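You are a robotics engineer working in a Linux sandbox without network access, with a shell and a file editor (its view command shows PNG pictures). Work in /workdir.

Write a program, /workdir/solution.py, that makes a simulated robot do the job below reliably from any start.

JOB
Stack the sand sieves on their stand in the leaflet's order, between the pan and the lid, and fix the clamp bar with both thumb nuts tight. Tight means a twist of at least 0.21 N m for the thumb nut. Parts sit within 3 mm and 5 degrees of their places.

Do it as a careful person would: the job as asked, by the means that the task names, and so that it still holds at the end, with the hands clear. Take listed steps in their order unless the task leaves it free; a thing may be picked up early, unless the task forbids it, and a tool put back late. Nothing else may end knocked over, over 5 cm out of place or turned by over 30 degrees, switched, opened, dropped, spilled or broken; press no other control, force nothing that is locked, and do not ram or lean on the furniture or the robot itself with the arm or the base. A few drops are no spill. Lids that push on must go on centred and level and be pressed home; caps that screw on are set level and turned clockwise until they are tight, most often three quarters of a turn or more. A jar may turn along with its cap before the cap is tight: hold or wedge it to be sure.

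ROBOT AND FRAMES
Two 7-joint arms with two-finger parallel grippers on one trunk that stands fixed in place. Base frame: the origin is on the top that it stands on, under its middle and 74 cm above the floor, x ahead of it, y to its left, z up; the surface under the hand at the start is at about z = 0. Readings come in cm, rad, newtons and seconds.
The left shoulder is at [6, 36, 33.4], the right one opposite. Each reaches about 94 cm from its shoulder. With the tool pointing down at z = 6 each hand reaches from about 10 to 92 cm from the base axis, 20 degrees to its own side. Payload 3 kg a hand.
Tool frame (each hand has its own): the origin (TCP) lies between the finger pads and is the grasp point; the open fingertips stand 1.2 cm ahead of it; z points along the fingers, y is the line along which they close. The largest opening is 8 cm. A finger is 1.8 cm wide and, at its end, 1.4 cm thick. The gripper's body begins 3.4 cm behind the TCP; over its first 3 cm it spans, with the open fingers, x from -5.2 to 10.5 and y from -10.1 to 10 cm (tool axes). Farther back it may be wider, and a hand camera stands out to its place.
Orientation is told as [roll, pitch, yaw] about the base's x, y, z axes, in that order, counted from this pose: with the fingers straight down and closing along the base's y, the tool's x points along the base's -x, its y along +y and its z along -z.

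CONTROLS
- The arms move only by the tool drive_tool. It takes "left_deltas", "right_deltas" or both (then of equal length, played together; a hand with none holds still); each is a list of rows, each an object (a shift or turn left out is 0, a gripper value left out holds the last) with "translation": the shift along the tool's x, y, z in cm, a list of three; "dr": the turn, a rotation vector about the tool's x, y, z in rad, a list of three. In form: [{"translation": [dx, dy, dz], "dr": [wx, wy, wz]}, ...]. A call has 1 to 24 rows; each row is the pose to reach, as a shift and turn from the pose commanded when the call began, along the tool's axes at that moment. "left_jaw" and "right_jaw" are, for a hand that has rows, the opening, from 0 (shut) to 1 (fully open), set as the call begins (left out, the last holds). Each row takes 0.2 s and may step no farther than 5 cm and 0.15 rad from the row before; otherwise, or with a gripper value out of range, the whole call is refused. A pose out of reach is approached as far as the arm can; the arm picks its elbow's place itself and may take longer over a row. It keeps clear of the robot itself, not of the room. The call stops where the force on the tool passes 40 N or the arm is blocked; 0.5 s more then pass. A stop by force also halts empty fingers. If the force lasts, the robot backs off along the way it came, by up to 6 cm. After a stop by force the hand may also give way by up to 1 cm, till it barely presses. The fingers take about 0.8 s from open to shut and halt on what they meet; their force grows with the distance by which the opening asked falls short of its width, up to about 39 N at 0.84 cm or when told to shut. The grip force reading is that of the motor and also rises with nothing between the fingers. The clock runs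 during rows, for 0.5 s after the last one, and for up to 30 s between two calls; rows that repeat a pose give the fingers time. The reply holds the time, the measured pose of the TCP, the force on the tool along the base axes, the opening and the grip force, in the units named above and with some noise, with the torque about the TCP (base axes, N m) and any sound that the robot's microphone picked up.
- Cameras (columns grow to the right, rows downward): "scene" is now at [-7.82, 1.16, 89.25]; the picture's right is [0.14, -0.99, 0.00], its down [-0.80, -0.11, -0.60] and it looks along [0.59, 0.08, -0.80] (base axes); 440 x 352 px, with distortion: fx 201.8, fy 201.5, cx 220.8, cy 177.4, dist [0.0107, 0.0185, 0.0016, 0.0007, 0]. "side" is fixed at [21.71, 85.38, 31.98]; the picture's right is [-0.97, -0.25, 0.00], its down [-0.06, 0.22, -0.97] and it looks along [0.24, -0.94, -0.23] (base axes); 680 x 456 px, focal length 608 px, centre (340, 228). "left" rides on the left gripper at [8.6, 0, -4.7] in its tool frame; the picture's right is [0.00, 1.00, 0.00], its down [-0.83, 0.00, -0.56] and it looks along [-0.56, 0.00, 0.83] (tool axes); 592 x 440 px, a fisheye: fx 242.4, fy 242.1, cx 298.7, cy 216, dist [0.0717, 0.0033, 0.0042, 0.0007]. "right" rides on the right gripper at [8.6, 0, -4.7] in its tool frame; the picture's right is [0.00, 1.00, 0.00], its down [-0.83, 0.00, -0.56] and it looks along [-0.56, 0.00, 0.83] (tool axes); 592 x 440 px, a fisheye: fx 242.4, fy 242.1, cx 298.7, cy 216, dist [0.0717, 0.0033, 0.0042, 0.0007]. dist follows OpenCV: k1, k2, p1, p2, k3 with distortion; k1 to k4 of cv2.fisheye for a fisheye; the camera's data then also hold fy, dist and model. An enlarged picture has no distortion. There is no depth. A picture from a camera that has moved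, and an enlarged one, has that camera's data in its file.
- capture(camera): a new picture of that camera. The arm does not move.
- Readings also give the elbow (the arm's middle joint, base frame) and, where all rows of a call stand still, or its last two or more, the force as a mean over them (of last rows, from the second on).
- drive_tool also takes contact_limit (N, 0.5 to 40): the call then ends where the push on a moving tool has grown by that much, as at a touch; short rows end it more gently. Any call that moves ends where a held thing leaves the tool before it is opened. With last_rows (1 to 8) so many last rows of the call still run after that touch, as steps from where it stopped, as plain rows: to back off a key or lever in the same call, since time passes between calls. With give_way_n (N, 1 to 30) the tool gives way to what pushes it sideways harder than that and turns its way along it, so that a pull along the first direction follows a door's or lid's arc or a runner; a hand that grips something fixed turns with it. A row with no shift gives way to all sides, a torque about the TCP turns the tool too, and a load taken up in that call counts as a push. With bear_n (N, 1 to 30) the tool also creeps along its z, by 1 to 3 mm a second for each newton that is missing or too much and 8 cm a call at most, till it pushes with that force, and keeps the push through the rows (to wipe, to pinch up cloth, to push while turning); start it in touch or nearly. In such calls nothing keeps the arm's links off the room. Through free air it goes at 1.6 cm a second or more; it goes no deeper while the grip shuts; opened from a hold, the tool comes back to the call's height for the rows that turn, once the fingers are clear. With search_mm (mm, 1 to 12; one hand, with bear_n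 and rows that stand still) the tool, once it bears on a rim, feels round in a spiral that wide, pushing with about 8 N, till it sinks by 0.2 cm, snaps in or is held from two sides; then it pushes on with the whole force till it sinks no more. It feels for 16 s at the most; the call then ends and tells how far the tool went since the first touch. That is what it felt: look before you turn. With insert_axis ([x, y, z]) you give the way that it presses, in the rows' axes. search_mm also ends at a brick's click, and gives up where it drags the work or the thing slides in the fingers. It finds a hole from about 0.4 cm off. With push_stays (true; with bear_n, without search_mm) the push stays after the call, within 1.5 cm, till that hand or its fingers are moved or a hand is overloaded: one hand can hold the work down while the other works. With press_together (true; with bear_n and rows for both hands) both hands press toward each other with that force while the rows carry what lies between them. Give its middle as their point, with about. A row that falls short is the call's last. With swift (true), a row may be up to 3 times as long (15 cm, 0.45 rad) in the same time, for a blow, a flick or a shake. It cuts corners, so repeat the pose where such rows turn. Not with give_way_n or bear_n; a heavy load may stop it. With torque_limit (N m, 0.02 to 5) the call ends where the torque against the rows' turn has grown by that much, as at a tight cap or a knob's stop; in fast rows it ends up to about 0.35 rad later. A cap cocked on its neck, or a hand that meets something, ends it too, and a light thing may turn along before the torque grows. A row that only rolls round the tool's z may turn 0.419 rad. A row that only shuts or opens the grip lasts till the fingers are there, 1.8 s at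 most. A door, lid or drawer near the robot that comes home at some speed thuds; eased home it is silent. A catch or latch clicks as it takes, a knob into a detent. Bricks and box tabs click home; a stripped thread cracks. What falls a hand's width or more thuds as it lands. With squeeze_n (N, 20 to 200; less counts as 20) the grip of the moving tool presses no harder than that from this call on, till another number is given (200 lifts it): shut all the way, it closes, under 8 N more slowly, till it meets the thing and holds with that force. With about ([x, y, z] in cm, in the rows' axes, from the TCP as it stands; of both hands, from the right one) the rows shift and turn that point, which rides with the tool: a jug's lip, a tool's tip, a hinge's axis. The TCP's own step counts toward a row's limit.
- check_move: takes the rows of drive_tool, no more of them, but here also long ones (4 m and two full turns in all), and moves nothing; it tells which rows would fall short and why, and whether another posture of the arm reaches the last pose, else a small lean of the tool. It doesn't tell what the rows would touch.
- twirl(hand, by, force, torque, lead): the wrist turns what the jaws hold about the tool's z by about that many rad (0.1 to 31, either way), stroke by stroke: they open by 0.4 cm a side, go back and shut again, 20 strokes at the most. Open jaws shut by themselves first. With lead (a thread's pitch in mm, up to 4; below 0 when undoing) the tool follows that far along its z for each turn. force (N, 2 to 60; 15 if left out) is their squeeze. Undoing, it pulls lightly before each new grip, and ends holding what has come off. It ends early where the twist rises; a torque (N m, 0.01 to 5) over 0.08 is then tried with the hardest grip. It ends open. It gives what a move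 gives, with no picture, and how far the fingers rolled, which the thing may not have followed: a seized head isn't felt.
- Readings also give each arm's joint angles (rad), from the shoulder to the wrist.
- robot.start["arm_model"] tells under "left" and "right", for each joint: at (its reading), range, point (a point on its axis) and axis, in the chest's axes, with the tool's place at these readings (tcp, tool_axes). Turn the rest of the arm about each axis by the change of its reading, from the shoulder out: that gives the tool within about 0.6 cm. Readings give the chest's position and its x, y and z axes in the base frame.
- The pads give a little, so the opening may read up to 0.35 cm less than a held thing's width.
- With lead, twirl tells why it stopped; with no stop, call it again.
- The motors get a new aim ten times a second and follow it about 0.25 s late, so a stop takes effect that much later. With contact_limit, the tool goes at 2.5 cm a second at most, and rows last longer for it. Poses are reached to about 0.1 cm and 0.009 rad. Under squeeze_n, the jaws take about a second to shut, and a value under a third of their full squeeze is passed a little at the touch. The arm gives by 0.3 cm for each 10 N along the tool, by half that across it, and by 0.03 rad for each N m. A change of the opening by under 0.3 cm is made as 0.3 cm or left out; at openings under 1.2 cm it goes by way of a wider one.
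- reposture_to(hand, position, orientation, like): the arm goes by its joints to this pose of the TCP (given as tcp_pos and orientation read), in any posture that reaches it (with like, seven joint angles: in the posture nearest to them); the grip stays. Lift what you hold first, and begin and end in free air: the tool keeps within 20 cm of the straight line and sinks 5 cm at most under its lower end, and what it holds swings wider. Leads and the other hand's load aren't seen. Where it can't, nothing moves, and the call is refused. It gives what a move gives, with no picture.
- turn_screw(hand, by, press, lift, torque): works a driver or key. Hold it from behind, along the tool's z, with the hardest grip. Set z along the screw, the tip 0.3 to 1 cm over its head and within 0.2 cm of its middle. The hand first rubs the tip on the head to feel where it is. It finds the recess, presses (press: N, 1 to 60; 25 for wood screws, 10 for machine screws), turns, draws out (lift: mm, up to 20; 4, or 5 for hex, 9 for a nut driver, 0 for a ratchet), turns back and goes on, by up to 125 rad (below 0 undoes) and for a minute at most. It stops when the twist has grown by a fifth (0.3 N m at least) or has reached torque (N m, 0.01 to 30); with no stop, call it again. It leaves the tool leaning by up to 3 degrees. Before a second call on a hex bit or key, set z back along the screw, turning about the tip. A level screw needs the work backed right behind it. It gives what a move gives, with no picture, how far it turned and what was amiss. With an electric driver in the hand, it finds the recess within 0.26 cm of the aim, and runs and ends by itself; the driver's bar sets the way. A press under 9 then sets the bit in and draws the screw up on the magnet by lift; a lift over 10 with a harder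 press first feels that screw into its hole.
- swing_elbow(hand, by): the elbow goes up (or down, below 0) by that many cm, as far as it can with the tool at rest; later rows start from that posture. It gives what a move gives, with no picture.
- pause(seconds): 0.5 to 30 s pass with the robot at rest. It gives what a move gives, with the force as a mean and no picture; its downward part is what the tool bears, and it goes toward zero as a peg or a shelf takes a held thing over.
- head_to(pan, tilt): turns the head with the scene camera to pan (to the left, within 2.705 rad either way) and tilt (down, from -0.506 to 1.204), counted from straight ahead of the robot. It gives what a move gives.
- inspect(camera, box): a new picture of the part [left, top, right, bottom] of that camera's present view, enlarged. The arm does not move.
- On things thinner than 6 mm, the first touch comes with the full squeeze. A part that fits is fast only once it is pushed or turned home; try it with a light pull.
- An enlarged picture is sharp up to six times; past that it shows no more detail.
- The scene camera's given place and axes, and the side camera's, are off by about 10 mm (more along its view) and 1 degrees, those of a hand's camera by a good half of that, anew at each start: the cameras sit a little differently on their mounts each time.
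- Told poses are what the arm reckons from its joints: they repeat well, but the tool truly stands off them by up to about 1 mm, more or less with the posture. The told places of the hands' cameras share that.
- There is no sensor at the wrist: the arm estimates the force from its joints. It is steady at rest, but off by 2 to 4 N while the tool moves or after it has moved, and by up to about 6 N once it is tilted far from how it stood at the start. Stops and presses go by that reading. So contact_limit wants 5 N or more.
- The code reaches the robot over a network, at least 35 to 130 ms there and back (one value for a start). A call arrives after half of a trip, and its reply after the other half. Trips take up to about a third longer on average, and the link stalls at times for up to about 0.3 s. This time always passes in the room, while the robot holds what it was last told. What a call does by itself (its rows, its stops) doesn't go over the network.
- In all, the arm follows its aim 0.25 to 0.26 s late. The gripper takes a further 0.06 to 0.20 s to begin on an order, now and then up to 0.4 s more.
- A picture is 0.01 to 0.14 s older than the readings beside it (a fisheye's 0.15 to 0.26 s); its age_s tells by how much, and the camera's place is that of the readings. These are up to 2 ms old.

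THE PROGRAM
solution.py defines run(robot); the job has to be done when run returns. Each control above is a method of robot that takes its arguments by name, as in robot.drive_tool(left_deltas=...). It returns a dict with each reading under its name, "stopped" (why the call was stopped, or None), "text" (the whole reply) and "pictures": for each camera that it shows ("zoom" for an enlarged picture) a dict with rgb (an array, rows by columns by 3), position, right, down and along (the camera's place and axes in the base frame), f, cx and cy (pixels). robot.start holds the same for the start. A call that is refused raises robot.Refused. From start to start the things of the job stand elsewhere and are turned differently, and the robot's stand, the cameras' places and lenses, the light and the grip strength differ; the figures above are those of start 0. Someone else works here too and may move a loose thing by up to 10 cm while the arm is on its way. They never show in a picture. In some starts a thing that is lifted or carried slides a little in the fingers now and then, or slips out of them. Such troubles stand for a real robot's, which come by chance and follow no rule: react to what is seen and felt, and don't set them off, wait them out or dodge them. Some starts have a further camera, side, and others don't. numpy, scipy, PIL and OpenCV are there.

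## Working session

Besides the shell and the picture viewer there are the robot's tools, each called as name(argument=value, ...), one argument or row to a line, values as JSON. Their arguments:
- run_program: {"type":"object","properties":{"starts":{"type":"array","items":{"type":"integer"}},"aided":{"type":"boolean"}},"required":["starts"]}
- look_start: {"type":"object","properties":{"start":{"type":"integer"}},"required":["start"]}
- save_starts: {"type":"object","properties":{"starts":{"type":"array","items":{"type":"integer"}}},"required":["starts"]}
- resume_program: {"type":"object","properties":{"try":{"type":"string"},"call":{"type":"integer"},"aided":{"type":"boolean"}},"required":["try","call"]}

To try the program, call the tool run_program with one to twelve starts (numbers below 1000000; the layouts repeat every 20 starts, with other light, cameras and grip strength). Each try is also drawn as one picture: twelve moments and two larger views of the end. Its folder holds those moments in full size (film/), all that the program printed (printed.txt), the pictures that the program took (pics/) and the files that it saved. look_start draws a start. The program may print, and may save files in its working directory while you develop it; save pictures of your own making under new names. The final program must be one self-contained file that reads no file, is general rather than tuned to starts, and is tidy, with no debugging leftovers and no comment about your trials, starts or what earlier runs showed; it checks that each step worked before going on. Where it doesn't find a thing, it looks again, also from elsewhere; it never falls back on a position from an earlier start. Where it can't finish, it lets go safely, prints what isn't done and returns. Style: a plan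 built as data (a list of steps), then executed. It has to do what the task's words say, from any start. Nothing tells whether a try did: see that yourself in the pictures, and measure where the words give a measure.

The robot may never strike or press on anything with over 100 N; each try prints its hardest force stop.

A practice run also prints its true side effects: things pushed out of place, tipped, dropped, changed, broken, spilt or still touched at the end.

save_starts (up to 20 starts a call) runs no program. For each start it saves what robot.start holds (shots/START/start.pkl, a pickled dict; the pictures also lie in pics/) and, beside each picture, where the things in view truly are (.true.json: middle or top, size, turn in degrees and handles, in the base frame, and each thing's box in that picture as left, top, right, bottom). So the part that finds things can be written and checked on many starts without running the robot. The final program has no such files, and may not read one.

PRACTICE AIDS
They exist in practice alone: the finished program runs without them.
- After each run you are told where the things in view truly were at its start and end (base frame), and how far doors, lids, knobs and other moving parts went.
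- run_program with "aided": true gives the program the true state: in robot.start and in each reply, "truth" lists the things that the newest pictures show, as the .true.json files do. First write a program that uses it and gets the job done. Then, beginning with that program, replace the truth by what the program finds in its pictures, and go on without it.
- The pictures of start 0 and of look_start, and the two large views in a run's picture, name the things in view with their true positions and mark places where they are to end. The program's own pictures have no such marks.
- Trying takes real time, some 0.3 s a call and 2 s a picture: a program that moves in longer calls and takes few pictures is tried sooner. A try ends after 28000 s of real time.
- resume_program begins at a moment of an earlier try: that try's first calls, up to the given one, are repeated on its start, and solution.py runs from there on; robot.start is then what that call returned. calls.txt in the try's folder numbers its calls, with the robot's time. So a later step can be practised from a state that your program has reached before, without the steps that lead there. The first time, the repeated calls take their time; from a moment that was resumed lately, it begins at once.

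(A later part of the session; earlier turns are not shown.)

```bash
cd /workdir; sed -n 1,400p src/f_job.py
```

```text
# ---------------------------------------------------------------- the job

TRAVEL_FLOOR = 3.8
WALL_MARGIN = 2.5               # a wall may stand at any edge of the table
HOVER = 24.0
JAW_ROOM = 1.8
PASSING_ANGLES = np.radians([-28.5, 28.5, 151.5, 208.5])    # off the rods' line, at which a hand fits between them
CALIBRATION_VIEWS = [(-100, 0, 0, 24), (-10, 12, 0, 30), (0, -2, 12, 27),    # heading, nearer, aside and height
                     (10, 0, 0, 33), (90, 0, 0, 24), (180, 0, 0, 24)]
LOOKOUTS = [(37, 28, 180), (36, 22, 0), (38, 4, 180), (40, 45, 180), (46, 30, 90)]    # ahead, aside and heading
LEANS = np.radians([-12, 40])   # the least and the most at which a hand clears the table
DODGING_LEANS = np.radians([-20, -12, 25, 40])      # keep the wrist off the stand
DRAG = 5.0
UPSIDE_DOWN = np.radians(145)   # a part that swivels more in one hand is passed to the other
MEETING_PLACES = list(product((32, 42, 52), (-24, -12, 0, 12, 24), (44, 52)))
PALM = [*product((-4.4, 0, 5, 9.7), (-3, 0, 3), [-4.2]), *product((-2.2, 2.2), (-9, -6, 6, 9), [-4.2])]
PALM_FLOOR = 2.2                # keeps it off the boards
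SEATED, SEATED_TILT = 0.2, np.radians(4.5)
PLAY = 0.05                     # of a part in the rim below it
LEAD_IN = 0.42                  # how far a nut sinks onto its stud before the thread begins
STARTING_ROLL = 2.0
TORQUES = (0.35, 0.28, 0.24)    # N m; the next one is asked for where the pads slip on a seated nut


def righting_angles(place):
    """Headings and leans at which to grip a tumbled part, each with a cost by how far from upright that leaves it."""
    up = place[:3, 2]
    for heading in np.arctan2(up[1], up[0]) + np.radians(np.arange(0, 360, 15)):
        askew, tilt = abs(np.cross(bearing(heading), up)[2]), np.arctan2(up @ bearing(heading), up[2])
        for lean in {*np.clip([0, -tilt, wrap(np.pi - tilt)], *LEANS), *DODGING_LEANS} if askew < 0.2 else ():
            swivel = wrap(tilt + lean)
            rest = np.pi + 0.5 - abs(swivel) if abs(swivel) > UPSIDE_DOWN else abs(swivel - np.clip(swivel, *LEANS))
            yield heading, lean, 3 * rest + 4 * askew + 0.3 * abs(lean)


def cheapest(options, failure):
    """Of options that each begin with their cost, the rest of the best one."""
    best = min(options, key=lambda option: option[0], default=[np.inf])
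    if not np.isfinite(best[0]):
        raise NoRoute(failure)
    return best[1:]


class Job:
    def __init__(self, robot):
        self.robot = robot
        self.mishaps = (Trouble, robot.Refused, ValueError)         # the last from a fit with nothing to go by
        self.left, self.right = self.arms = [Arm(robot, side) for side in ("left", "right")]
        left, right = (View(robot.start["pictures"][arm.side]) for arm in self.arms)
        self.room = Room(right=WALL_MARGIN - table_reach(right, bearing(-np.pi / 2), 50),
                         left=table_reach(left, bearing(np.pi / 2), 50) - WALL_MARGIN,
                         front=min(table_reach(view, bearing(0), 62) for view in (left, right)) - WALL_MARGIN)
        self.parkings = {arm: self.plan_parking(arm) for arm in self.arms}
        self.random = np.random.default_rng(0)
        self.wanted = [PAN, *SIEVES.values(), LID, BAR, NUT, NUT]   # the first is the one in work
        self.stack = []
        self.loose = []
        self.stud_sides = (1, -1)
        self.homes = []                                             # parts as they lay when first picked up
        self.handled = set()                                        # kinds of parts that may lie in any attitude

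    # ---- getting about

    def other(self, arm):
        return self.right if arm is self.left else self.left

    def busy_arm(self):
        return min(self.right, self.left, key=lambda arm: (arm.held is None, arm.parked))

    def plan_parking(self, arm):
        place = downward((36, np.clip(46 * arm.sign, self.room.right + 17, self.room.left - 17), 50), np.pi)
        return plan_posture(arm.chain, self.room, arm.joints, [place])[0], place

    def plan_way(self, arm, way, load=None):
        """The posture in which to begin a way, and its cost, with the other arm parked."""
        other = self.other(arm)
        room = replace(self.room, other_arm=other.chain.spheres(self.parkings[other][0]))
        return plan_posture(arm.chain, room, arm.joints, way, arm.load() if load is None else load)

    def back_out(self, arm):
        while arm.way_out:
            arm.glide(arm.way_out[-1], None)
            arm.way_out.pop()

    def swing_to(self, arm, joints, target):
        self.back_out(arm)
        other = self.other(arm)
        room = replace(self.room, other_arm=other.chain.spheres(other.joints, other.load()))
        for _ in range(3):
            route = plan_route(arm.chain, room, arm.joints, joints, arm.load(), self.random)
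            if route:
                with suppress(NoRoute):
                    for via in route[:-1]:
                        arm.swing(via)
                    return arm.swing(joints, target)
        arm.chain.shunned.append(joints)
        raise NoRoute(f"the {arm.side} arm found no clear route to {target[:3, 3].round(1)}")

    def park(self, arm):
        if not arm.parked:
            self.swing_to(arm, *self.parkings[arm])
            arm.parked = True

    def travel(self, arm, joints, target):
        self.park(self.other(arm))
        self.swing_to(arm, joints, target)

    def visit(self, arm, target):
        """Takes the hand to a pose in free air; tells whether it got there."""
        joints, cost = self.plan_way(arm, [target])
        try:
            if np.isfinite(cost):
                self.travel(arm, joints, target)
        except NoRoute:
            return False
        return np.isfinite(cost)

    def clear_hands(self):
        for arm in self.arms:
            self.back_out(arm)
            if arm.aim[2, 3] < self.room.floor + 8:
                arm.glide(at_height(arm.aim, self.room.floor + 8), None)
        for arm in self.arms:
            self.park(arm)

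    # ---- finding things

    def stack_top(self):
        return STAND_TOP + sum(kind.rise for kind in self.stack)

    def nut_seat(self, number):
        return self.room.stand @ pose([self.stud_sides[number] * ROD_OFFSET, 0, self.stack_top() + NUT.rise])

    def seat(self):
        """Where the part in work is to sit."""
        if self.wanted[0] is NUT:
            return self.nut_seat(2 - self.wanted.count(NUT))
        return at_height(self.room.stand, self.stack_top() + self.wanted[0].rise)

    def search_stand(self):
        arm, known, stack_top = self.busy_arm(), self.room.stand, self.stack and self.stack_top()
        places = [] if known is None else [known @ downward((0, 3 * side, 30), side * np.pi / 2) for side in (-1, 1)]
        places += [downward((x, y * arm.sign, 33), np.radians(heading)) for x, y, heading in
                   [(38, 4, 180), (36, 0, 0), *LOOKOUTS]]
        for place in places:
            if self.visit(arm, place):
                stand, agreement = find_stand(arm.look(), carry(place, [-3, 0, 0]), 24, stack_top)
                if agreement > 0.4:
                    stand, agreement = find_stand(arm.look(carry(stand, 2 * UP), 9), stand[:2, 3], 3, stack_top)
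                if agreement > 0.6:
                    yaw = yaw_of(stand) if known is None else yaw_of(known) + wrap(yaw_of(stand) - yaw_of(known), np.pi)
                    self.room.stand, self.room.floor = level([*stand[:2, 3], 0], yaw), TRAVEL_FLOOR
                    return
        raise Trouble("the stand is nowhere to be seen")

    def sight_stand(self, arm):
        """Views of the stand's foot and studs by the camera as told, in the form that calibrate takes."""
        view = arm.look(carry(self.room.stand, 2 * UP), 7.5).remount(np.zeros(6))
        stand, agreement = find_stand(view, self.room.stand[:2, 3], 3)
        seen = [(view, STAND_EDGES, stand)]
        for side in (-1, 1) if agreement > 0.6 else ():
            guess = carry(stand, [side * ROD_OFFSET, 0, STUD_TOP])
            view = arm.look(guess, 1.5).remount(np.zeros(6))
            stud = find_stud(view, guess)
            if stud is not None:
                edges = STUD_EDGES + [side * ROD_OFFSET, 0, STUD_TOP, 0, 0, 0, 0, 0]
                seen.append((view, edges, shifted(stand, stud - guess)))
        return seen if agreement > 0.6 else None

    def calibrate_camera(self, side):
        """Finds how a hand's camera sits, from views of the stand all round and from aside."""
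        arm = getattr(self, side)
        middle = self.room.stand[:3, 3]
        inward = np.arctan2(*(arm.chain.shoulder - middle)[1::-1])
        places = [downward(middle + turn(UP * inward) @ [nearer, -aside * arm.sign, z],
                           inward + np.radians(heading) * arm.sign)
                  for heading, nearer, aside, z in CALIBRATION_VIEWS]
        sightings = [seen for seen in (self.sight_stand(arm) for place in places if self.visit(arm, place)) if seen]
        mount, stand, agreement = calibrate(sightings)
        if agreement < 0.6:
            raise Trouble(f"the {arm.side} camera's views of the stand do not agree")
        arm.mount, self.room.stand = mount, at_height(stand, 0)
        self.stud_sides = (1, -1) if carry(np.linalg.inv(stand), self.right.chain.shoulder)[0] > 0 else (-1, 1)

    def study_leaflet(self):
        arm = self.right
        for y in (-6, -22, 10):
            facing = downward((40, y, 36), np.pi) @ pose(axes=turn([0, -0.6, 0]))
            if self.visit(arm, facing):
                leaflet, score = find_leaflet(arm.look())
                drawings = on_leaflet(leaflet, *np.transpose(LEAFLET_SIEVE_CELLS))
                order = read_leaflet(arm.look(drawings, 4), leaflet) if score > 0.25 else None
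                if order:
                    self.room.leaflet, self.wanted[1:1 + len(order)] = leaflet, [SIEVES[colour] for colour in order]
                    return
        raise Trouble("the leaflet could not be read")

    def may_lie_at(self, place):
        behind, aside, _ = carry(np.linalg.inv(self.room.leaflet), place[:3, 3])
        return apart(place, self.room.stand) > 4 and (behind < 0 or abs(aside) > LEAFLET_HALF)

    def look_closely(self, arm, part, margin=1.5):
        """Measures a part anew; tells whether it still lies about where it was."""
        kind, posts = part.kind, [*arm.posts(), *rod_posts(self.room.stand)]
        if part.tumbled and kind is not BAR:
            view = arm.look(part.waist(), kind.radius + 2)
            place = polish_tumbled([*part.views, view], kind, part.pose, posts)[0]
            part.pose, share, _ = fit_tumbled([view], kind, place, posts)
            return share > 0.3
        view = arm.look(part.outline(), kind.radius + margin)
        guess = overturned(part.pose, BAR_THICKNESS) if part.tumbled else part.pose
        place = find_part(view, kind, guess, margin, posts)
        if place is None:
            return False
        if kind is BAR:
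            part.tumbled = shows_pad(view, place)
            place = overturned(place, BAR_THICKNESS) if part.tumbled else place
        elif kind in SIEVES.values():
            heading, seen = label_heading(view, place)
            yaw = heading - np.pi / 2 if seen or not part.label_seen else yaw_of(part.pose)
            place, part.label_seen = place @ level((0, 0, 0), yaw - yaw_of(place)), seen or part.label_seen
        part.pose = place
        return True

    def missing(self, kind):
        return sum(part.kind is kind for part in self.loose) < self.wanted.count(kind)

    def is_new(self, part):
        """Whether a part is still missing, and is not one of its colour that has been noted already."""
        return self.missing(part.kind) and all(other.distance_to(part.waist()) > 1.5
                                               for other in self.loose if other.kind.colour == part.kind.colour)

    def survey(self, arm, whole):
        """Notes the missing parts that a view shows lying level. Round parts that may be tumbled need a second view."""
        middle, half = carry(arm.tool, [-3, 0, 0])[:2], min(26, arm.tool[2, 3] + 6)
        layers = [(kind, kind.lying_top) for kind in dict.fromkeys(self.wanted) if kind not in self.handled - {BAR}]
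        for kind, z in layers + [(BAR, 1.5)] * (BAR in self.handled):
            for guess in candidates(whole, kind, middle, half, z, 8) if self.missing(kind) else ():
                part = Part(kind, guess)
                if (self.missing(kind) and self.may_lie_at(guess) and looks_like(whole, kind, guess, 0.15)
                        and self.look_closely(arm, part) and self.is_new(part)):
                    self.loose.append(part)

    def second_view(self, arm, part, first):
        """A view of a part from well aside of a first one, and from where the rods don't hide it; or None."""
        def merit(place):
            camera = place @ pose([8.6, 0, 0])
            return (min(apart(camera, first.camera), 12) + min(apart(camera, self.room.stand), 15)
                    - apart(place, part.pose) / 4)

        over = at_height(part.pose, max(HOVER, part.pose[2, 3] + 14))[:3, 3]
        places = [downward(over + aside * bearing(heading), heading)
                  for aside, heading in product((0, 10), np.radians(np.arange(0, 360, 45)))]
        if any(self.visit(arm, place) for place in sorted(places, key=merit, reverse=True)):
            return arm.look(part.waist(), part.kind.radius + 2.5)
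        return None

    def survey_tumbled(self, arm, guesses, floor):
        """Notes those of the guessed parts, in whatever attitude, that two views show lying on a floor."""
        posts = rod_posts(self.room.stand)
        for part, view in [(part, arm.look(part.waist(), part.kind.radius + 2.5)) for part in guesses]:
            part.pose = find_tumbled([view], part.kind, part.pose, 2, posts) if self.is_new(part) else None
            second = part.pose is not None and self.is_new(part) and self.second_view(arm, part, view)
            part.pose = find_tumbled([view, second], part.kind, part.pose, 2, posts) if second else None
            if part.pose is not None and floor - 0.7 < part.lowest() < floor + 4.5:
                part.tumbled, part.views = tilt_of(part.pose) > SEATED_TILT, (view, second)
                self.loose.append(part)

    def search_part(self, kind):
        """Looks for a part from one place after another, beginning on the side where its board lies."""
        first = self.left if kind in SIEVES.values() else self.right
        for (x, y, heading), arm in product(LOOKOUTS, (first, self.other(first))):
            if self.visit(arm, downward((x, y * arm.sign, 28), np.radians(heading) * arm.sign)):
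                whole = arm.look()
                self.survey(arm, whole)
                if kind in self.handled - {BAR}:
                    guesses = tumbled_candidates(whole, kind, carry(arm.tool, [-3, 0, 0]))
                    parts = [Part(kind, guess) for guess in guesses if self.may_lie_at(guess)]
                    self.survey_tumbled(arm, [part for part in parts if self.is_new(part)][:6], 0)
                if any(part.kind is kind for part in self.loose):
                    return
        self.handled.add(kind)
        raise Trouble(f"the {kind.name} is nowhere to be seen")

    # ---- picking up

    def ways_to_seat(self, seat, kind):
        """The tool's ways down to where a part is to sit."""
        angles = {BAR: (0, np.pi), NUT: np.radians(np.arange(0, 360, 30))}.get(kind, PASSING_ANGLES)
        ends = [downward(seat[:3, 3] - UP * kind.grip_depth, yaw_of(seat) + angle) for angle in angles]
        rolls = np.linspace(0, STARTING_ROLL, 4) if kind is NUT else [0]
        return [[at_height(end, HOVER), *[end @ level((0, 0, 0), roll) for roll in rolls]] for end in ends]

    def grasp_of(self, part, tool):
        """The pose, turned like that tool, for gripping an upright part at its top or a tumbled one by its waist.

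        The bar is gripped in its middle or at an end, whichever is nearest to the tool.
        """
        axes = tool[:3, :3]
        if part.kind is BAR:
            along = carry(np.linalg.inv(part.pose), tool[:3, 3])[0]
            part = replace(part, pose=part.pose @ pose([BAR_END_GRIP * round(along / BAR_END_GRIP), 0, 0]))
        if not part.tumbled:
            return pose(part.pose[:3, 3] - UP * part.kind.grip_depth, axes)
        floor = max(part.lowest(), self.stack_top() * self.room.on_stand(part.pose))
        tips = part.waist()[2] + 1.2 * axes[2, 2] - 0.9 * abs(axes[2, 0])
        return pose(part.waist() - axes[:, 2] * max(0.55, (tips - floor - 0.3) / axes[2, 2]), axes)

    def room_for(self, points, part):
        """How far the points keep from the stand's foot and from the other loose parts; 3 cm at most."""
        posts = [(point, other.kind.radius, point[2])
                 for other in self.loose if other is not part for point in other.outline()]
        posts += [(point, 2, STAND_TOP) for point in carry(self.room.stand, STAND_BORDER)]
        return min(3, *[gap_to_post(points, *post).min() for post in posts])

    def ways_down(self, arm, part, grasp, shut=False):
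        """Ways down to a grasp on the table, each with a cost; none where the hand has no room."""
        fingers = [] if shut else [(0, side * (part.width() + JAW_ROOM + 1.6) / 2, 0) for side in (-1, 1)]
        room = self.room_for(carry(grasp, [*PALM, *fingers]), part)
        outward, cost = (grasp[:3, 3] - arm.chain.shoulder) * [1, 1, 0], 0.2 * (3 - room)
        high, low, lowest = (at_height(grasp, z + max(0, grasp[2, 3] - 3.6)) for z in (10.5, 7.7, 6.3))
        if room < 1.2 or carry(grasp, PALM)[:, 2].min() < PALM_FLOOR:
            return []
        if np.linalg.norm(outward) < 21.5:
            return [([shifted(low, 22.5 * unit(outward) - outward), lowest, grasp], cost)]
        return [([high, grasp], cost), ([low, grasp], cost + 0.2)]

    def ways_to_grasp(self, arm, part):
        """Ways down to a loose part, each with a cost."""
        kind, yaw = part.kind, yaw_of(part.pose)
        if self.room.on_stand(part.pose):
            seat = level(part.pose[:3, 3], yaw if kind is BAR else yaw_of(self.room.stand))
            grasps = [self.grasp_of(part, way[0]) for way in self.ways_to_seat(seat, kind)]
            return [([at_height(grasp, HOVER), grasp], 3 * abs(grasp[:3, 1] @ part.pose[:3, 2])) for grasp in grasps]
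        spots = [(0, 0)]        # how far behind its middle, and at what cost
        if kind is BAR:
            angles = [(yaw, 0, 0), (yaw + np.pi, 0, 0)]
            spots = [(BAR_END_GRIP, 5)] + ([] if part.tumbled else spots)
        elif part.tumbled:
            angles = righting_angles(part.pose)
        else:
            labelled, headings = kind in SIEVES.values(), np.radians(np.arange(0, 360, 20))
            angles = [(yaw + angle, 0, 0) for angle in PASSING_ANGLES if labelled]
            angles += [(heading, 0, 1.5 * labelled) for heading in headings]
            outward = yaw_of(self.room.stand) + np.arange(4) * np.pi / 2
            angles += [(heading, lean, 5 + abs(lean)) for heading, lean in product([*headings, *outward], DODGING_LEANS)]
        tools = [(downward(part.pose[:3, 3] - behind * bearing(heading), heading, lean), cost + more)
                 for (heading, lean, cost), (behind, more) in product(angles, spots)]
        return [(way, cost + more) for tool, cost in tools
                for way, more in self.ways_down(arm, part, self.grasp_of(part, tool))]

    def seating_cost(self, arm, seat, kind):
        return min(self.plan_way(arm, way, kind.spheres())[1] for way in self.ways_to_seat(seat, kind))

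    def best_way(self, ways, load, failure):
        """Of ways given as (cost, arm, part, way), the arm, part, first posture and way that serve best."""
        options = [(np.inf,)]
        for cost, arm, part, way in sorted(ways, key=lambda option: option[0]):
            if cost < min(option[0] for option in options):
                joints, effort = self.plan_way(arm, way, load)
                options.append((cost + effort, arm, part, joints, way))
        return cheapest(options, failure)

    def plan_grasp(self, kind):
        """The best way to fetch a part of this kind for its seat."""
        ways = []
        for arm in self.arms:
            seating = self.seating_cost(arm, self.seat(), kind)
            for part in [part for part in self.loose if part.kind is kind]:
                stretch = max(0, np.linalg.norm((part.pose[:3, 3] - arm.chain.shoulder)[:2]) - 45) / 20
                ways += [(seating + stretch + cost, arm, part, way) for way, cost in self.ways_to_grasp(arm, part)]
        return self.best_way(ways, kind.spheres(), f"no hand can take the {kind.name} from where it lies to its place")

    def drags(self, part):
        """Shifts along the table that nothing known is in the way of, each with a cost. Boards lie round other parts."""
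        middle, others = part.waist() * [1, 1, 0], [other for other in self.homes + self.loose if other is not part]
        for drag in [DRAG * bearing(yaw_of(self.room.stand) + angle) for angle in np.radians(np.arange(0, 360, 45))]:
            if self.room_for(middle + drag / 2, part) > min(self.room_for(middle, part), part.kind.radius) - 0.3:
                off_boards = min([12, *[other.distance_to(middle + drag) for other in others]])
                off_stand = min(16, apart(pose(middle + drag), self.room.stand))
                yield drag, self.random.uniform(0, 2) - off_boards / 2 - off_stand / 4

    def plan_drag(self, part):
        """The best way to set the fingertips on a part and draw it to where there is more room."""
        ways, drags, touch = [], list(self.drags(part)), [*part.waist()[:2], part.heights()[1] - 0.6]
        for arm, heading, lean in product(self.arms, np.radians(np.arange(0, 360, 15)), DODGING_LEANS):
            tool = downward(touch, heading, lean) @ pose(-1.2 * UP)
            for (way, cost), (drag, more) in product(self.ways_down(arm, part, tool, True)[:1], drags):
                if self.ways_down(arm, part, shifted(tool, drag), True):
                    ways.append((cost + more + abs(lean), arm, part, [*way, shifted(tool, drag)]))
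        return self.best_way(ways, (), f"no hand can get at the {part.kind.name}")

    def drag_out(self, part):
        """Draws a part that no hand can grip a little way along the table."""
        arm, _, joints, (*way, end) = self.plan_drag(part)
        arm.set_jaws(0)
        self.follow(arm, joints, way)
        self.handled.add(part.kind)
        self.loose.remove(part)
        try:
```

```bash
cd /workdir; sed -n 400,800p src/f_job.py; cat src/g_plan.py; cat dev/x8.py
```

```text
        try:
            if arm.drive(way[-1], step=1, contact_limit=7):
                arm.drive(shifted(arm.aim, -0.25 * UP))
            arm.drive(shifted(arm.aim, (end - way[-1])[:3, 3]), step=0.5, contact_limit=15)
        finally:
            arm.way_out.append(at_height(arm.aim, way[-2][2, 3]))
        self.back_out(arm)

    def follow(self, arm, joints, way):
        """Takes the hand along a way, up to its last pose but one."""
        self.travel(arm, joints, way[0])
        for before, above in zip(way, way[1:-1]):
            arm.way_out.append(before)
            arm.glide(above, None)

    def reach_over(self, kind):
        """Brings a hand over a part of this kind and gives the arm, the part and the pose of the grasp."""
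        for attempt in range(6):
            if not any(part.kind is kind for part in self.loose):
                self.search_part(kind)
            try:
                arm, part, joints, way = self.plan_grasp(kind)
            except NoRoute:
                self.drag_out(next(part for part in self.loose if part.kind is kind))
                continue
            self.follow(arm, joints, way)
            arm.set_jaws(part.width() + JAW_ROOM, 1)
            planned = part.pose
            if not self.look_closely(arm, part):
                self.loose.clear()
                continue
            turns_along = kind is BAR or attempt < 3 and not (part.tumbled or self.room.on_stand(planned))
            twist = wrap(yaw_of(part.pose) - yaw_of(planned), np.pi) * turns_along
            slope = np.cross(UP, part.pose[:3, 2]) * part.pose[2, 2] * (kind is BAR)
            grasp = self.grasp_of(part, nudged(way[-1], np.r_[0, 0, 0, UP * twist + slope]))
            if apart(part.pose, planned) < 1.0 and abs(twist) < 0.2:
                if arm.can_drive(grasp):
                    return arm, part, grasp
                arm.chain.shunned.append(arm.joints)
        raise Trouble(f"no hand got over the {kind.name}")

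    def grip(self, arm, part, grasp):
        """Lowers the open fingers round a part and shuts them."""
        kind, above = part.kind, at_height(grasp, arm.aim[2, 3])
        arm.glide(above, None)
        arm.way_out.append(above)
        touched = arm.drive(grasp, contact_limit=10)
        lowest = arm.tool[2, 3] + 0.2 if touched else 0
        if lowest > grasp[2, 3] + 0.8:
            raise Trouble(f"the hand met something on its way down to the {kind.name}")
        if touched:
            arm.glide(at_height(grasp, lowest), None)
        if not self.look_closely(arm, part, 0.8) or apart(self.grasp_of(part, grasp), grasp) > 0.7:
            raise Trouble(f"the {kind.name} is not between the fingers")
        grasp = self.grasp_of(part, grasp)
        arm.glide(shifted(arm.aim, (at_height(grasp, max(grasp[2, 3], lowest)) - arm.tool)[:3, 3]))
        self.handled.add(kind)
        arm.set_jaws(0, 5)
        if not arm.grips(part):
            shut_to = arm.opening
            arm.set_jaws(part.width() + JAW_ROOM)
            raise Trouble(f"the fingers shut to {shut_to} cm on the {kind.name}")
        inside = np.linalg.inv(arm.tool) @ part.pose
        yaw = yaw_of(FINGERS_DOWN @ inside[:3, :3])
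        yaw -= wrap(yaw, np.pi) if kind is BAR else 0
        axes = turn([0, -swivel_of(inside), 0]) @ FINGERS_DOWN @ turn(UP * yaw)
        arm.held, part.in_hand = part, pose(inside[:3, 3] * [1, 0, 1], axes)

    def pick_up(self, kind):
        arm, part, grasp = self.reach_over(kind)
        self.grip(arm, part, grasp)
        self.loose.remove(part)
        if arm.holds_squarely() and all(home.kind is not kind for home in self.homes):
            self.homes.append(replace(part))
        self.back_out(arm)
        return arm

    def release(self, arm):
        part, arm.held = arm.held, None
        part.pose = arm.tool @ part.in_hand
        arm.set_jaws(part.width() + 1.2)
        return part

    def put_back(self, arm):
        """Sets the held part down where one like it has lain, as upright as the hand can lean."""
        self.back_out(arm)
        part, options = arm.held, []
        for home in [home for home in self.homes if (home.kind is BAR) == (part.kind is BAR)]:
            taken = any(other.distance_to(home.waist()) < other.kind.radius + part.kind.radius for other in self.loose)
            for angle in () if taken else np.radians(np.arange(0, 360, 180 if part.kind is BAR else 20)):
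                tool = downward((0, 0, 0), yaw_of(home.pose) + angle, np.clip(swivel_of(part.in_hand), *LEANS))
                part.pose = tool @ part.in_hand
                tool = shifted(tool, [*(home.waist() - part.waist())[:2], home.lowest() - part.lowest()])
                for way, cost in self.ways_down(arm, part, tool):
                    joints, effort = self.plan_way(arm, way)
                    options.append((cost + effort + apart(tool, arm.tool) / 40, joints, way))
        joints, way = cheapest(options, f"there is no place to set the {part.kind.name} down")
        self.follow(arm, joints, way)
        arm.way_out.append(arm.aim)
        if not arm.drive(shifted(way[-1], UP), contact_limit=10):
            arm.drive(shifted(way[-1], -0.4 * UP), step=0.4, contact_limit=7)
        self.release(arm)
        self.back_out(arm)
        if tilt_of(part.pose) < 0.3:
            self.loose.append(Part(part.kind, level(part.pose[:3, 3], yaw_of(part.pose))))

    def hand_over(self, giver):
        """Turns an upside-down part over in the air and has the other hand take it from above."""
        taker, kind, options = self.other(giver), giver.held.kind, []
        for place, heading in product(MEETING_PLACES, np.radians(np.arange(0, 360, 45))):
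            offer = level(place, heading) @ np.linalg.inv(giver.held.in_hand)
            offering, cost = self.plan_way(giver, [offer])
            for side in (-1, 1) if np.isfinite(cost) else ():
                towards = side * offer[:3, 0 if kind is BAR else 1]
                part = Part(kind, level(place, np.arctan2(towards[1], towards[0])))
                grasp = self.grasp_of(part, downward(place, yaw_of(part.pose)))
                way, room = [shifted(grasp, 7 * UP), grasp], replace(self.room, other_arm=giver.chain.spheres(offering))
                taking, effort = plan_posture(taker.chain, room, taker.joints, way)
                options.append((cost + effort, offering, offer, taking, way[0], part))
        offering, offer, taking, above, part = cheapest(options, f"the hands can't meet to pass the {kind.name}")
        self.travel(giver, offering, offer)
        taker.set_jaws(kind.grip_width + JAW_ROOM, 1)
        self.swing_to(taker, taking, above)
        if not self.look_closely(taker, part):
            raise Trouble(f"the {kind.name} is not seen upright in the {giver.side} hand")
        twist = wrap(yaw_of(part.pose) - yaw_of(above), np.pi) * (kind is BAR)
        self.grip(taker, part, self.grasp_of(part, nudged(above, [0, 0, 0, 0, 0, twist])))
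        self.release(giver)
        self.back_out(taker)

    def fetch(self, kind):
        """Has a hand hold a part of this kind upright, and gives that arm. A tumbled part is righted first."""
        for _ in range(5):
            arm = self.busy_arm() if self.busy_arm().held else self.pick_up(kind)
            if abs(swivel_of(arm.held.in_hand)) > UPSIDE_DOWN:
                self.hand_over(arm)
            elif arm.holds_squarely() and np.isfinite(self.seating_cost(arm, self.seat(), kind)):
                return arm
            else:
                self.put_back(arm)
        raise Trouble(f"the {kind.name} does not come to lie upright")

    # ---- setting down on the stand

    def look_at_held(self, arm, view=None):
        """Measures how the part sits in the fingers."""
        part = arm.held
        part.pose = arm.tool @ part.in_hand
        view = view or arm.look(part.outline(), part.kind.radius + 0.8)
        place = find_held(view, part.kind, arm.tool, part.in_hand, arm.posts()) if arm.grips(part) else None
        if place is None:
            raise Trouble(f"the {part.kind.name} is not seen in the fingers")
        part.pose, part.in_hand = place, np.linalg.inv(arm.tool) @ place

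    def look_at_stand(self, arm):
        guess = self.room.stand
        view = arm.look(carry(guess, 2 * UP), 7.5)
        stack = [(*guess[:2, 3], PAN.radius + 0.1, 0, self.stack_top())] if self.stack else []
        stand, agreement = fit_stand(view, guess, stack, 0, WIDE_REACHES)
        if agreement < 0.5:
            raise Trouble("the stand is not where it was")
        self.room.stand = stand

    def look_at_studs(self, arm, sides):
        """Measures the stand anew by these studs, from either side of the held part, which would hide them."""
        over, guesses = arm.aim, carry(self.room.stand, [[side * ROD_OFFSET, 0, STUD_TOP] for side in sides])
        sightings = [[] for _ in sides]
        for aside in (over @ pose([0, y, 0]) for y in (-6.5, 6.5)):
            if arm.can_drive(aside):
                arm.glide(aside, None)
                for guess, seen in zip(guesses, sightings):
                    view = arm.look(guess, 1.5)
                    stud = find_stud(view, guess)
                    seen += [] if stud is None else [(view.camera[:3, 3], stud)]
        arm.glide(over, None)
        if not all(sightings):
            raise Trouble("a stud is not where it was")
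        studs = np.array([crossing(seen, STUD_TOP) for seen in sightings])
        twist = angle_about(UP, guesses[1] - guesses[0], studs[1] - studs[0]) if len(sides) > 1 else 0
        self.room.stand = nudged(self.room.stand, [*(studs - guesses).mean(0)[:2], 0, 0, 0, twist])

    def hover(self, arm, seat, kind):
        """Brings the hand over a seat, with a sieve's labels facing as the leaflet shows them where it can."""
        options = []
        for way in self.ways_to_seat(seat, kind):
            joints, cost = self.plan_way(arm, way)
            if np.isfinite(cost):
                if kind is NUT:
                    cost += 3 * max(0, STARTING_ROLL + 0.3 - arm.chain.roll_room(joints))
                elif arm.held.label_seen:
                    cost += 2 * abs(wrap(yaw_of(way[-1] @ arm.held.in_hand) - yaw_of(seat), np.pi))
                options.append((cost, joints, way[0]))
        self.travel(arm, *cheapest(options, f"the {arm.side} hand can't get over the {kind.name}'s place"))

    def misfit(self, arm, seat):
        """The held part's offset from its seat."""
        return (arm.tool @ arm.held.in_hand - seat)[:3, 3]

    def aligned(self, arm, seat, lift):
        """The aim that puts the held part level and so far over the seat, allowing for how the arm lags its aim."""
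        place = arm.tool @ arm.held.in_hand
        twist = np.cross(place[:3, 2], UP)
        if arm.held.kind is BAR:
            twist += UP * wrap(yaw_of(seat) - yaw_of(place), np.pi)
        shift = seat[:3, 3] + UP * lift - turn(twist) @ (place - arm.tool)[:3, 3] - arm.tool[:3, 3]
        return nudged(arm.aim, np.r_[shift, twist])

    def take_back(self, arm, reason):
        name = arm.held.kind.name
        self.put_back(arm)
        raise Trouble(f"the {name} {reason}")

    def check_grip(self, arm, view=None):
        """Looks at the held part, and takes it back if the hand would have to lean too far to set it level."""
        self.look_at_held(arm, view)
        kind, swivel = arm.held.kind, abs(swivel_of(arm.held.in_hand))
        depth = max(STUD_TOP - self.seat()[2, 3], 2.5)
        if swivel > (0.04 if kind is NUT else max(0.4 / depth, 0.035)):
            self.take_back(arm, f"swivelled in the fingers by {np.degrees(swivel):.0f} degrees")

    def bring(self):
        """Has a hand hold the part in work level over its seat."""
        kind = self.wanted[0]
        arm = self.fetch(kind)
        self.hover(arm, self.seat(), kind)
        if kind is BAR or kind is NUT:
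            self.look_at_studs(arm, self.stud_sides if kind is BAR else [self.stud_sides[-self.wanted.count(NUT)]])
        else:
            self.look_at_stand(arm)
        self.check_grip(arm)
        arm.glide(self.aligned(arm, self.seat(), self.misfit(arm, self.seat())[2]), None)
        arm.way_out.append(arm.aim)
        return arm

    def sight_seat(self, arm):
        """Lowers the held part, and measures it and the rim that is to take it in one view."""
        seat, part = self.seat(), arm.held
        arm.glide(self.aligned(arm, seat, 4))
        view = arm.look([seat[:3, 3] + 4 * UP, seat[:3, 3] - part.kind.rise * UP], 3.8)
        self.check_grip(arm, view)
        top = part.pose[2, 3]
        hidden = hiding([*arm.posts(), *rod_posts(self.room.stand), (*part.pose[:2, 3], 2.85, top - 2.8, top)])
        edges, fine_edges, tint, place = RING, RING, GREY, at_height(seat, 0)
        if self.stack:
            below, place = self.stack[-1], at_height(seat, self.stack_top())
            edges, fine_edges, tint = below.edges, below.fine_edges, below.tint
        spread = np.array([0.3, 0.3, 0.02, 0, 0, 0])
        place = fit(view, edges, tint, place, spread, WIDE_REACHES, hidden)[0]
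        place, agreement = fit(view, fine_edges, tint, place, spread, FINE_REACHES, hidden)
        offset = (place - seat)[:3, 3] * [1, 1, 0]
        distance = np.linalg.norm(offset)
        return shifted(seat, offset * (1 - PLAY / distance)) if agreement > 0.35 and PLAY < distance < 0.6 else seat

    def lower_onto(self, arm, seat, lift):
        """Lines the held part up so far over the seat and lowers it, feeling for the way in if it is caught."""
        for more in (0.9, 0.5, 0.2, 0):
            arm.glide(self.aligned(arm, seat, lift + more))
        arm.drive(shifted(arm.aim, -UP * (self.misfit(arm, seat)[2] + 0.4)), step=0.2, contact_limit=7)
        if self.misfit(arm, seat)[2] > SEATED:
            self.look_at_held(arm)
        if self.misfit(arm, seat)[2] > SEATED:
            arm.press(9, search_mm=4)
        if not arm.grips(arm.held):
            raise Trouble(f"the {arm.held.kind.name} left the fingers")
        if self.misfit(arm, seat)[2] > SEATED:
            self.take_back(arm, "did not go down onto its seat")

    def let_go(self, arm):
        """Opens the fingers, lifts them off the part and notes where it lies."""
        part = self.release(arm)
        arm.glide(shifted(arm.aim, UP * min(5, arm.way_out[-1][2, 3] - arm.aim[2, 3])))
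        if not self.look_closely(arm, part, 1.0):
            raise Trouble(f"the {part.kind.name} is not seen where it was set down")
        self.loose.append(part)

    def lies_at(self, seat, within):
        return next((part for part in self.loose
                     if part.kind is self.wanted[0] and np.linalg.norm((part.pose - seat)[:3, 3]) < within), None)

    def seated_part(self):
        """The part in work, if it has been seen sitting square on its seat."""
        part = self.lies_at(self.seat(), 1)
        square = part and np.abs((part.pose - self.seat())[:3, 3]).max() < 0.3 and tilt_of(part.pose) < SEATED_TILT
        return part if square else None

    def stack_next(self):
        """Sets the next part on the stack, unless it sits there already."""
        kind = self.wanted[0]
        if not self.seated_part():
            arm = self.bring()
            if kind is BAR:
                self.lower_onto(arm, self.seat(), 2.7)
            else:
                self.lower_onto(arm, self.sight_seat(arm), 0.85)
            if np.linalg.norm(self.misfit(arm, self.seat())[:2]) > 0.15:
                arm.drive(self.aligned(arm, self.seat(), self.misfit(arm, self.seat())[2]), step=0.1, contact_limit=8)
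            self.let_go(arm)
        part = self.seated_part()
        if not part:
            raise Trouble(f"the {kind.name} does not sit square on the stand")
        self.loose.remove(part)
        self.stack.append(self.wanted.pop(0))

    # ---- the thumb nuts

    def start_nut(self):
        """Sets a nut on the next stud and turns it onto the thread."""
        arm = self.bring()
        self.lower_onto(arm, at_height(self.seat(), STUD_TOP + NUT.rise - LEAD_IN), LEAD_IN + 0.3)
        nut, arm.held = arm.held, None
        try:
            arm.press(6, STARTING_ROLL, about=[nut.in_hand[0, 3], 0, 0])
        finally:
            nut.pose = arm.tool @ nut.in_hand
            arm.set_jaws(NUT.grip_width + 1.3)
        return nut

    def centre_on_nut(self, arm, seat, guess):
        """Puts the open fingers round the nut on a stud and gives its pose."""
        nut = Part(NUT, guess)
        if not self.look_closely(arm, nut, 1.2) or apart(nut.pose, seat) > 1.5:
            raise Trouble("no nut is seen on the stud")
        upright = downward(nut.pose[:3, 3], yaw_of(arm.aim))
        if arm.tool[2, 3] > nut.pose[2, 3] + 1:
            arm.glide(at_height(upright, arm.aim[2, 3]))
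            arm.way_out.append(arm.aim)
            arm.glide(upright)
            return self.centre_on_nut(arm, seat, nut.pose)
        for _ in range(3):
            if np.linalg.norm((nut.pose - arm.tool)[:3, 3]) > 0.05:
                arm.glide(nudged(arm.aim, np.r_[(nut.pose - arm.tool)[:3, 3], np.cross(arm.tool[:3, 2], -UP)]))
        arm.way_out = [at_height(arm.aim, HOVER)]
        return nut.pose

    def tighten(self, number, nut=None):
        """Turns the nut on a stud until it lies on the bar and takes the torque."""
        seat, arm = self.nut_seat(number), self.busy_arm()
        if apart(arm.tool, seat) > 1.5 or not arm.way_out:
            arm = min(self.arms, key=lambda arm: self.seating_cost(arm, seat, NUT))
            self.hover(arm, seat, NUT)
            arm.set_jaws(NUT.grip_width + 1.3, 1)
        guess, tight, torques = nut.pose if nut else seat, False, list(TORQUES)
        for _ in range(9):
            high = (self.centre_on_nut(arm, seat, guess) - seat)[2, 3]
            if tight and high < SEATED:
                return self.back_out(arm)
            tight = arm.twirl(2 * np.pi * max(high, 0) / THREAD_PITCH + 4, torques[0])
            guess = level(arm.tool[:3, 3])
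            if high < SEATED and len(torques) > 1:
                torques.pop(0)
        raise Trouble("the nut does not come tight on the bar")

    def screw_on_next(self):
        nut = self.lies_at(self.seat(), 1.5)
        if nut:
            self.loose.remove(nut)
        self.tighten(2 - self.wanted.count(NUT), nut or self.start_nut())
        self.wanted.pop(0)

    # ---- troubles

    def recover(self):
        """Frees the hands after a trouble and looks anew at the stand, and on it for the part in work."""
        for arm in self.arms:
            arm.wait(1.0)
            if not arm.parked:
                arm.chain.shunned.append(arm.joints)
            if arm.held and not arm.grips(arm.held):
                arm.held = None
            self.back_out(arm)
        if self.room.stand is not None:
            self.loose.clear()
            self.search_stand()
            if self.wanted and not self.busy_arm().held:
                part = Part(self.wanted[0], shifted(self.seat(), 0.3 * UP))
                if self.look_closely(self.busy_arm(), part, 2.0):
                    self.loose.append(part)
                elif part.kind in self.handled - {BAR, NUT}:
                    floor = self.seat()[2, 3] - part.kind.height()
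                    self.survey_tumbled(self.busy_arm(), [replace(part, pose=shifted(part.pose, UP))], floor)

    def give_up(self):
        """Sets down what is held and takes the hands clear."""
        for arm in 3 * self.arms:
            with suppress(*self.mishaps):
                if arm.held:
                    self.put_back(arm)
        with suppress(*self.mishaps):
            self.clear_hands()


# ---------------------------------------------------------------- the plan

ATTEMPTS = 7


@dataclass
class Step:
    goal: str
    action: object
    arguments: tuple = ()


PLAN = [
    Step("get the hands out of the way", Job.clear_hands),
    Step("read the leaflet", Job.study_leaflet),
    Step("find the stand", Job.search_stand),
    Step("calibrate the left hand's camera", Job.calibrate_camera, ("left",)),
    Step("calibrate the right hand's camera", Job.calibrate_camera, ("right",)),
    Step("set the pan on the stand", Job.stack_next),
    *[Step(f"stack the leaflet's sieve no. {number + 1}", Job.stack_next) for number in range(len(SIEVES))],
    Step("put on the lid", Job.stack_next),
    Step("lay the clamp bar over the studs", Job.stack_next),
    Step("screw on the first thumb nut", Job.screw_on_next),
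    Step("see where the stand is now", Job.search_stand),
    Step("screw on the second thumb nut", Job.screw_on_next),
    Step("make sure that the first thumb nut is still tight", Job.tighten, (0,)),
    Step("take the hands clear", Job.clear_hands),
]


def carry_out(job, step):
    """Does a step, with a fresh look after each trouble; tells whether it worked."""
    for attempt in range(ATTEMPTS):
        try:
            if attempt:
                job.recover()
            step.action(job, *step.arguments)
            return True
        except job.mishaps as trouble:
            print(f"Trouble in '{step.goal}': {trouble}")
    return False


def run(robot):
    job = Job(robot)
    for done, step in enumerate(PLAN):
        if not carry_out(job, step):
            job.give_up()
            print("Not done: " + "; ".join(step.goal for step in PLAN[done:]))
            return
    print("The sieves are stacked and clamped.")
import glob,gzip
def quick(robot):
    """a job with the calibration of an earlier run of this start"""
    for f in sorted(glob.glob('/workdir/runs/038_*/snap_5.pkl.gz'))[::-1]:
        d=pickle.load(gzip.open(f))
        if np.allclose(d['start']['pictures']['left']['position'],robot.start['pictures']['left']['position']): break
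    else: raise SystemExit('no snapshot')
    j=Job(Logged(robot)); j.clear_hands(); K={k.name:k for k in j.wanted}
    j.room.floor,j.room.stand,j.room.leaflet=d['room']; j.wanted=[K[n] for n in d['wanted']]; j.stud_sides=d['sides']
    for a,x in zip(j.arms,d['arms']): a.mount=x[0]
    return j
def told(j,kind):
    name={'pan':'sieve pan','lid':'sieve lid'}.get(kind.name,kind.name)
    return truth_of(j,name)

def look(j,tag,K):
    j.robot.capture(camera='scene'); print(' ',tag,K.name,told(j,K),j.robot.n)
def tight(j,K,rng):
    arm=j.fetch(K); homes=j.homes; st=j.room.stand
    for _ in range(8):
        end=rng.random()<0.6; s=rng.choice([-1,1])
        p,n=(np.array([s*(8.25+K.radius),rng.uniform(-2,2),0]),np.array([s,0,0.])) if end else (np.array([rng.uniform(-6,6),s*(5+K.radius),0]),np.array([0,s,0.]))
        n=st[:3,:3]@n; p=carry(st,p); t=np.cross(UP,n)*rng.choice([-1,1]); off=(t*8+n*0.4) if end else n*3.5
        j.homes=[Part(K,level(p+off+UP*K.height()))]
        try: j.put_back(arm); break
        except NoRoute as e: log('SAY place',e)
    j.homes=homes
    if arm.held: return j.put_back(arm)
    part=j.loose[-1]; d=-off*(1+(1.0 if K is not LID and K is not NUT else 0)/np.linalg.norm(off))
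    j.drags=lambda part:[(d,0)]
    try: j.drag_out(part)
    except Trouble as e: log('SAY push',e)
    del j.drags
    look(j,'TIGHT target %s'%p.round(1),K)
def wheel(j,K,rng):
    arm=j.fetch(K); home=[h for h in j.homes if h.kind is K][0].pose
    for _ in range(30):
        tool=downward([*home[:2,3],6.5],rng.uniform(0,6.3),np.radians(rng.uniform(78,90)))
        way=[at_height(tool,16),tool]; q,c=j.plan_way(arm,way)
        pts=carry(tool,[(x,y,-z) for x in(5,-4.5) for y in(-8,0,8) for z in (6,12,18)])
        if np.isfinite(c) and j.room_for(pts,None)>0.7: break
    else: return j.put_back(arm)
    j.follow(arm,q,way); arm.way_out.append(arm.aim); arm.drive(at_height(tool,6.0),contact_limit=8); j.release(arm); j.back_out(arm); look(j,'WHEEL',K)
    FORCE.append(1)
FORCE=[]
_plan=Job.plan_grasp
def plan_forced(self,kind):
    if FORCE: FORCE.pop(); raise NoRoute('forced')
    return _plan(self,kind)
Job.plan_grasp=plan_forced
for name in ('put_back','hand_over','drag_out','grip'):
    def wrapf(f,name):
        def g(self,*a):
            log('ENTER',name,self.wanted[0].name, '%.0f'%np.degrees(np.arcsin(a[2][2,0])) if name=='grip' else '')
            r=f(self,*a)
            if name!='grip': look(self,name,self.wanted[0])
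            return r
        return g
    setattr(Job,name,wrapf(getattr(Job,name),name))
def run(robot):
    j=quick(robot); rng=np.random.default_rng(8+int(abs(robot.start['left_tcp_pos'][0]*100))); res=[]
    S=list(SIEVES.values()); rng.shuffle(S); every=list(j.wanted)
    for K,how in [(S[0],tight),(S[1],wheel),((LID,PAN,NUT)[rng.integers(3)],(tight,wheel)[rng.integers(2)]),(NUT,tight)]:
        j.wanted=list(every); j.wanted.remove(K); j.wanted.insert(0,K); j.stack=every[:8] if K is NUT else []
        log('STEP',K.name,how.__name__)
        try: how(j,K,rng)
        except j.mishaps as e: print('setup failed',e); j.give_up()
        j.loose.clear()
        ok=carry_out(j,Step(K.name,lambda job:job.fetch(K))); res.append((K.name,how.__name__,ok)); print('RESULT',K.name,ok)
        j.give_up(); j.loose.clear(); FORCE.clear()
        for a in j.arms:
            if a.held: a.set_jaws(8); a.held=None
    print('done',res)
ATTEMPTS=3
def print(*a):
    log('PRINT',*a)
    if time.time()-T0>2700 and 'Trouble' in a[0]: raise SystemExit('out of time')
    if a[0] in('FAILED','done'): _print(*a)
```

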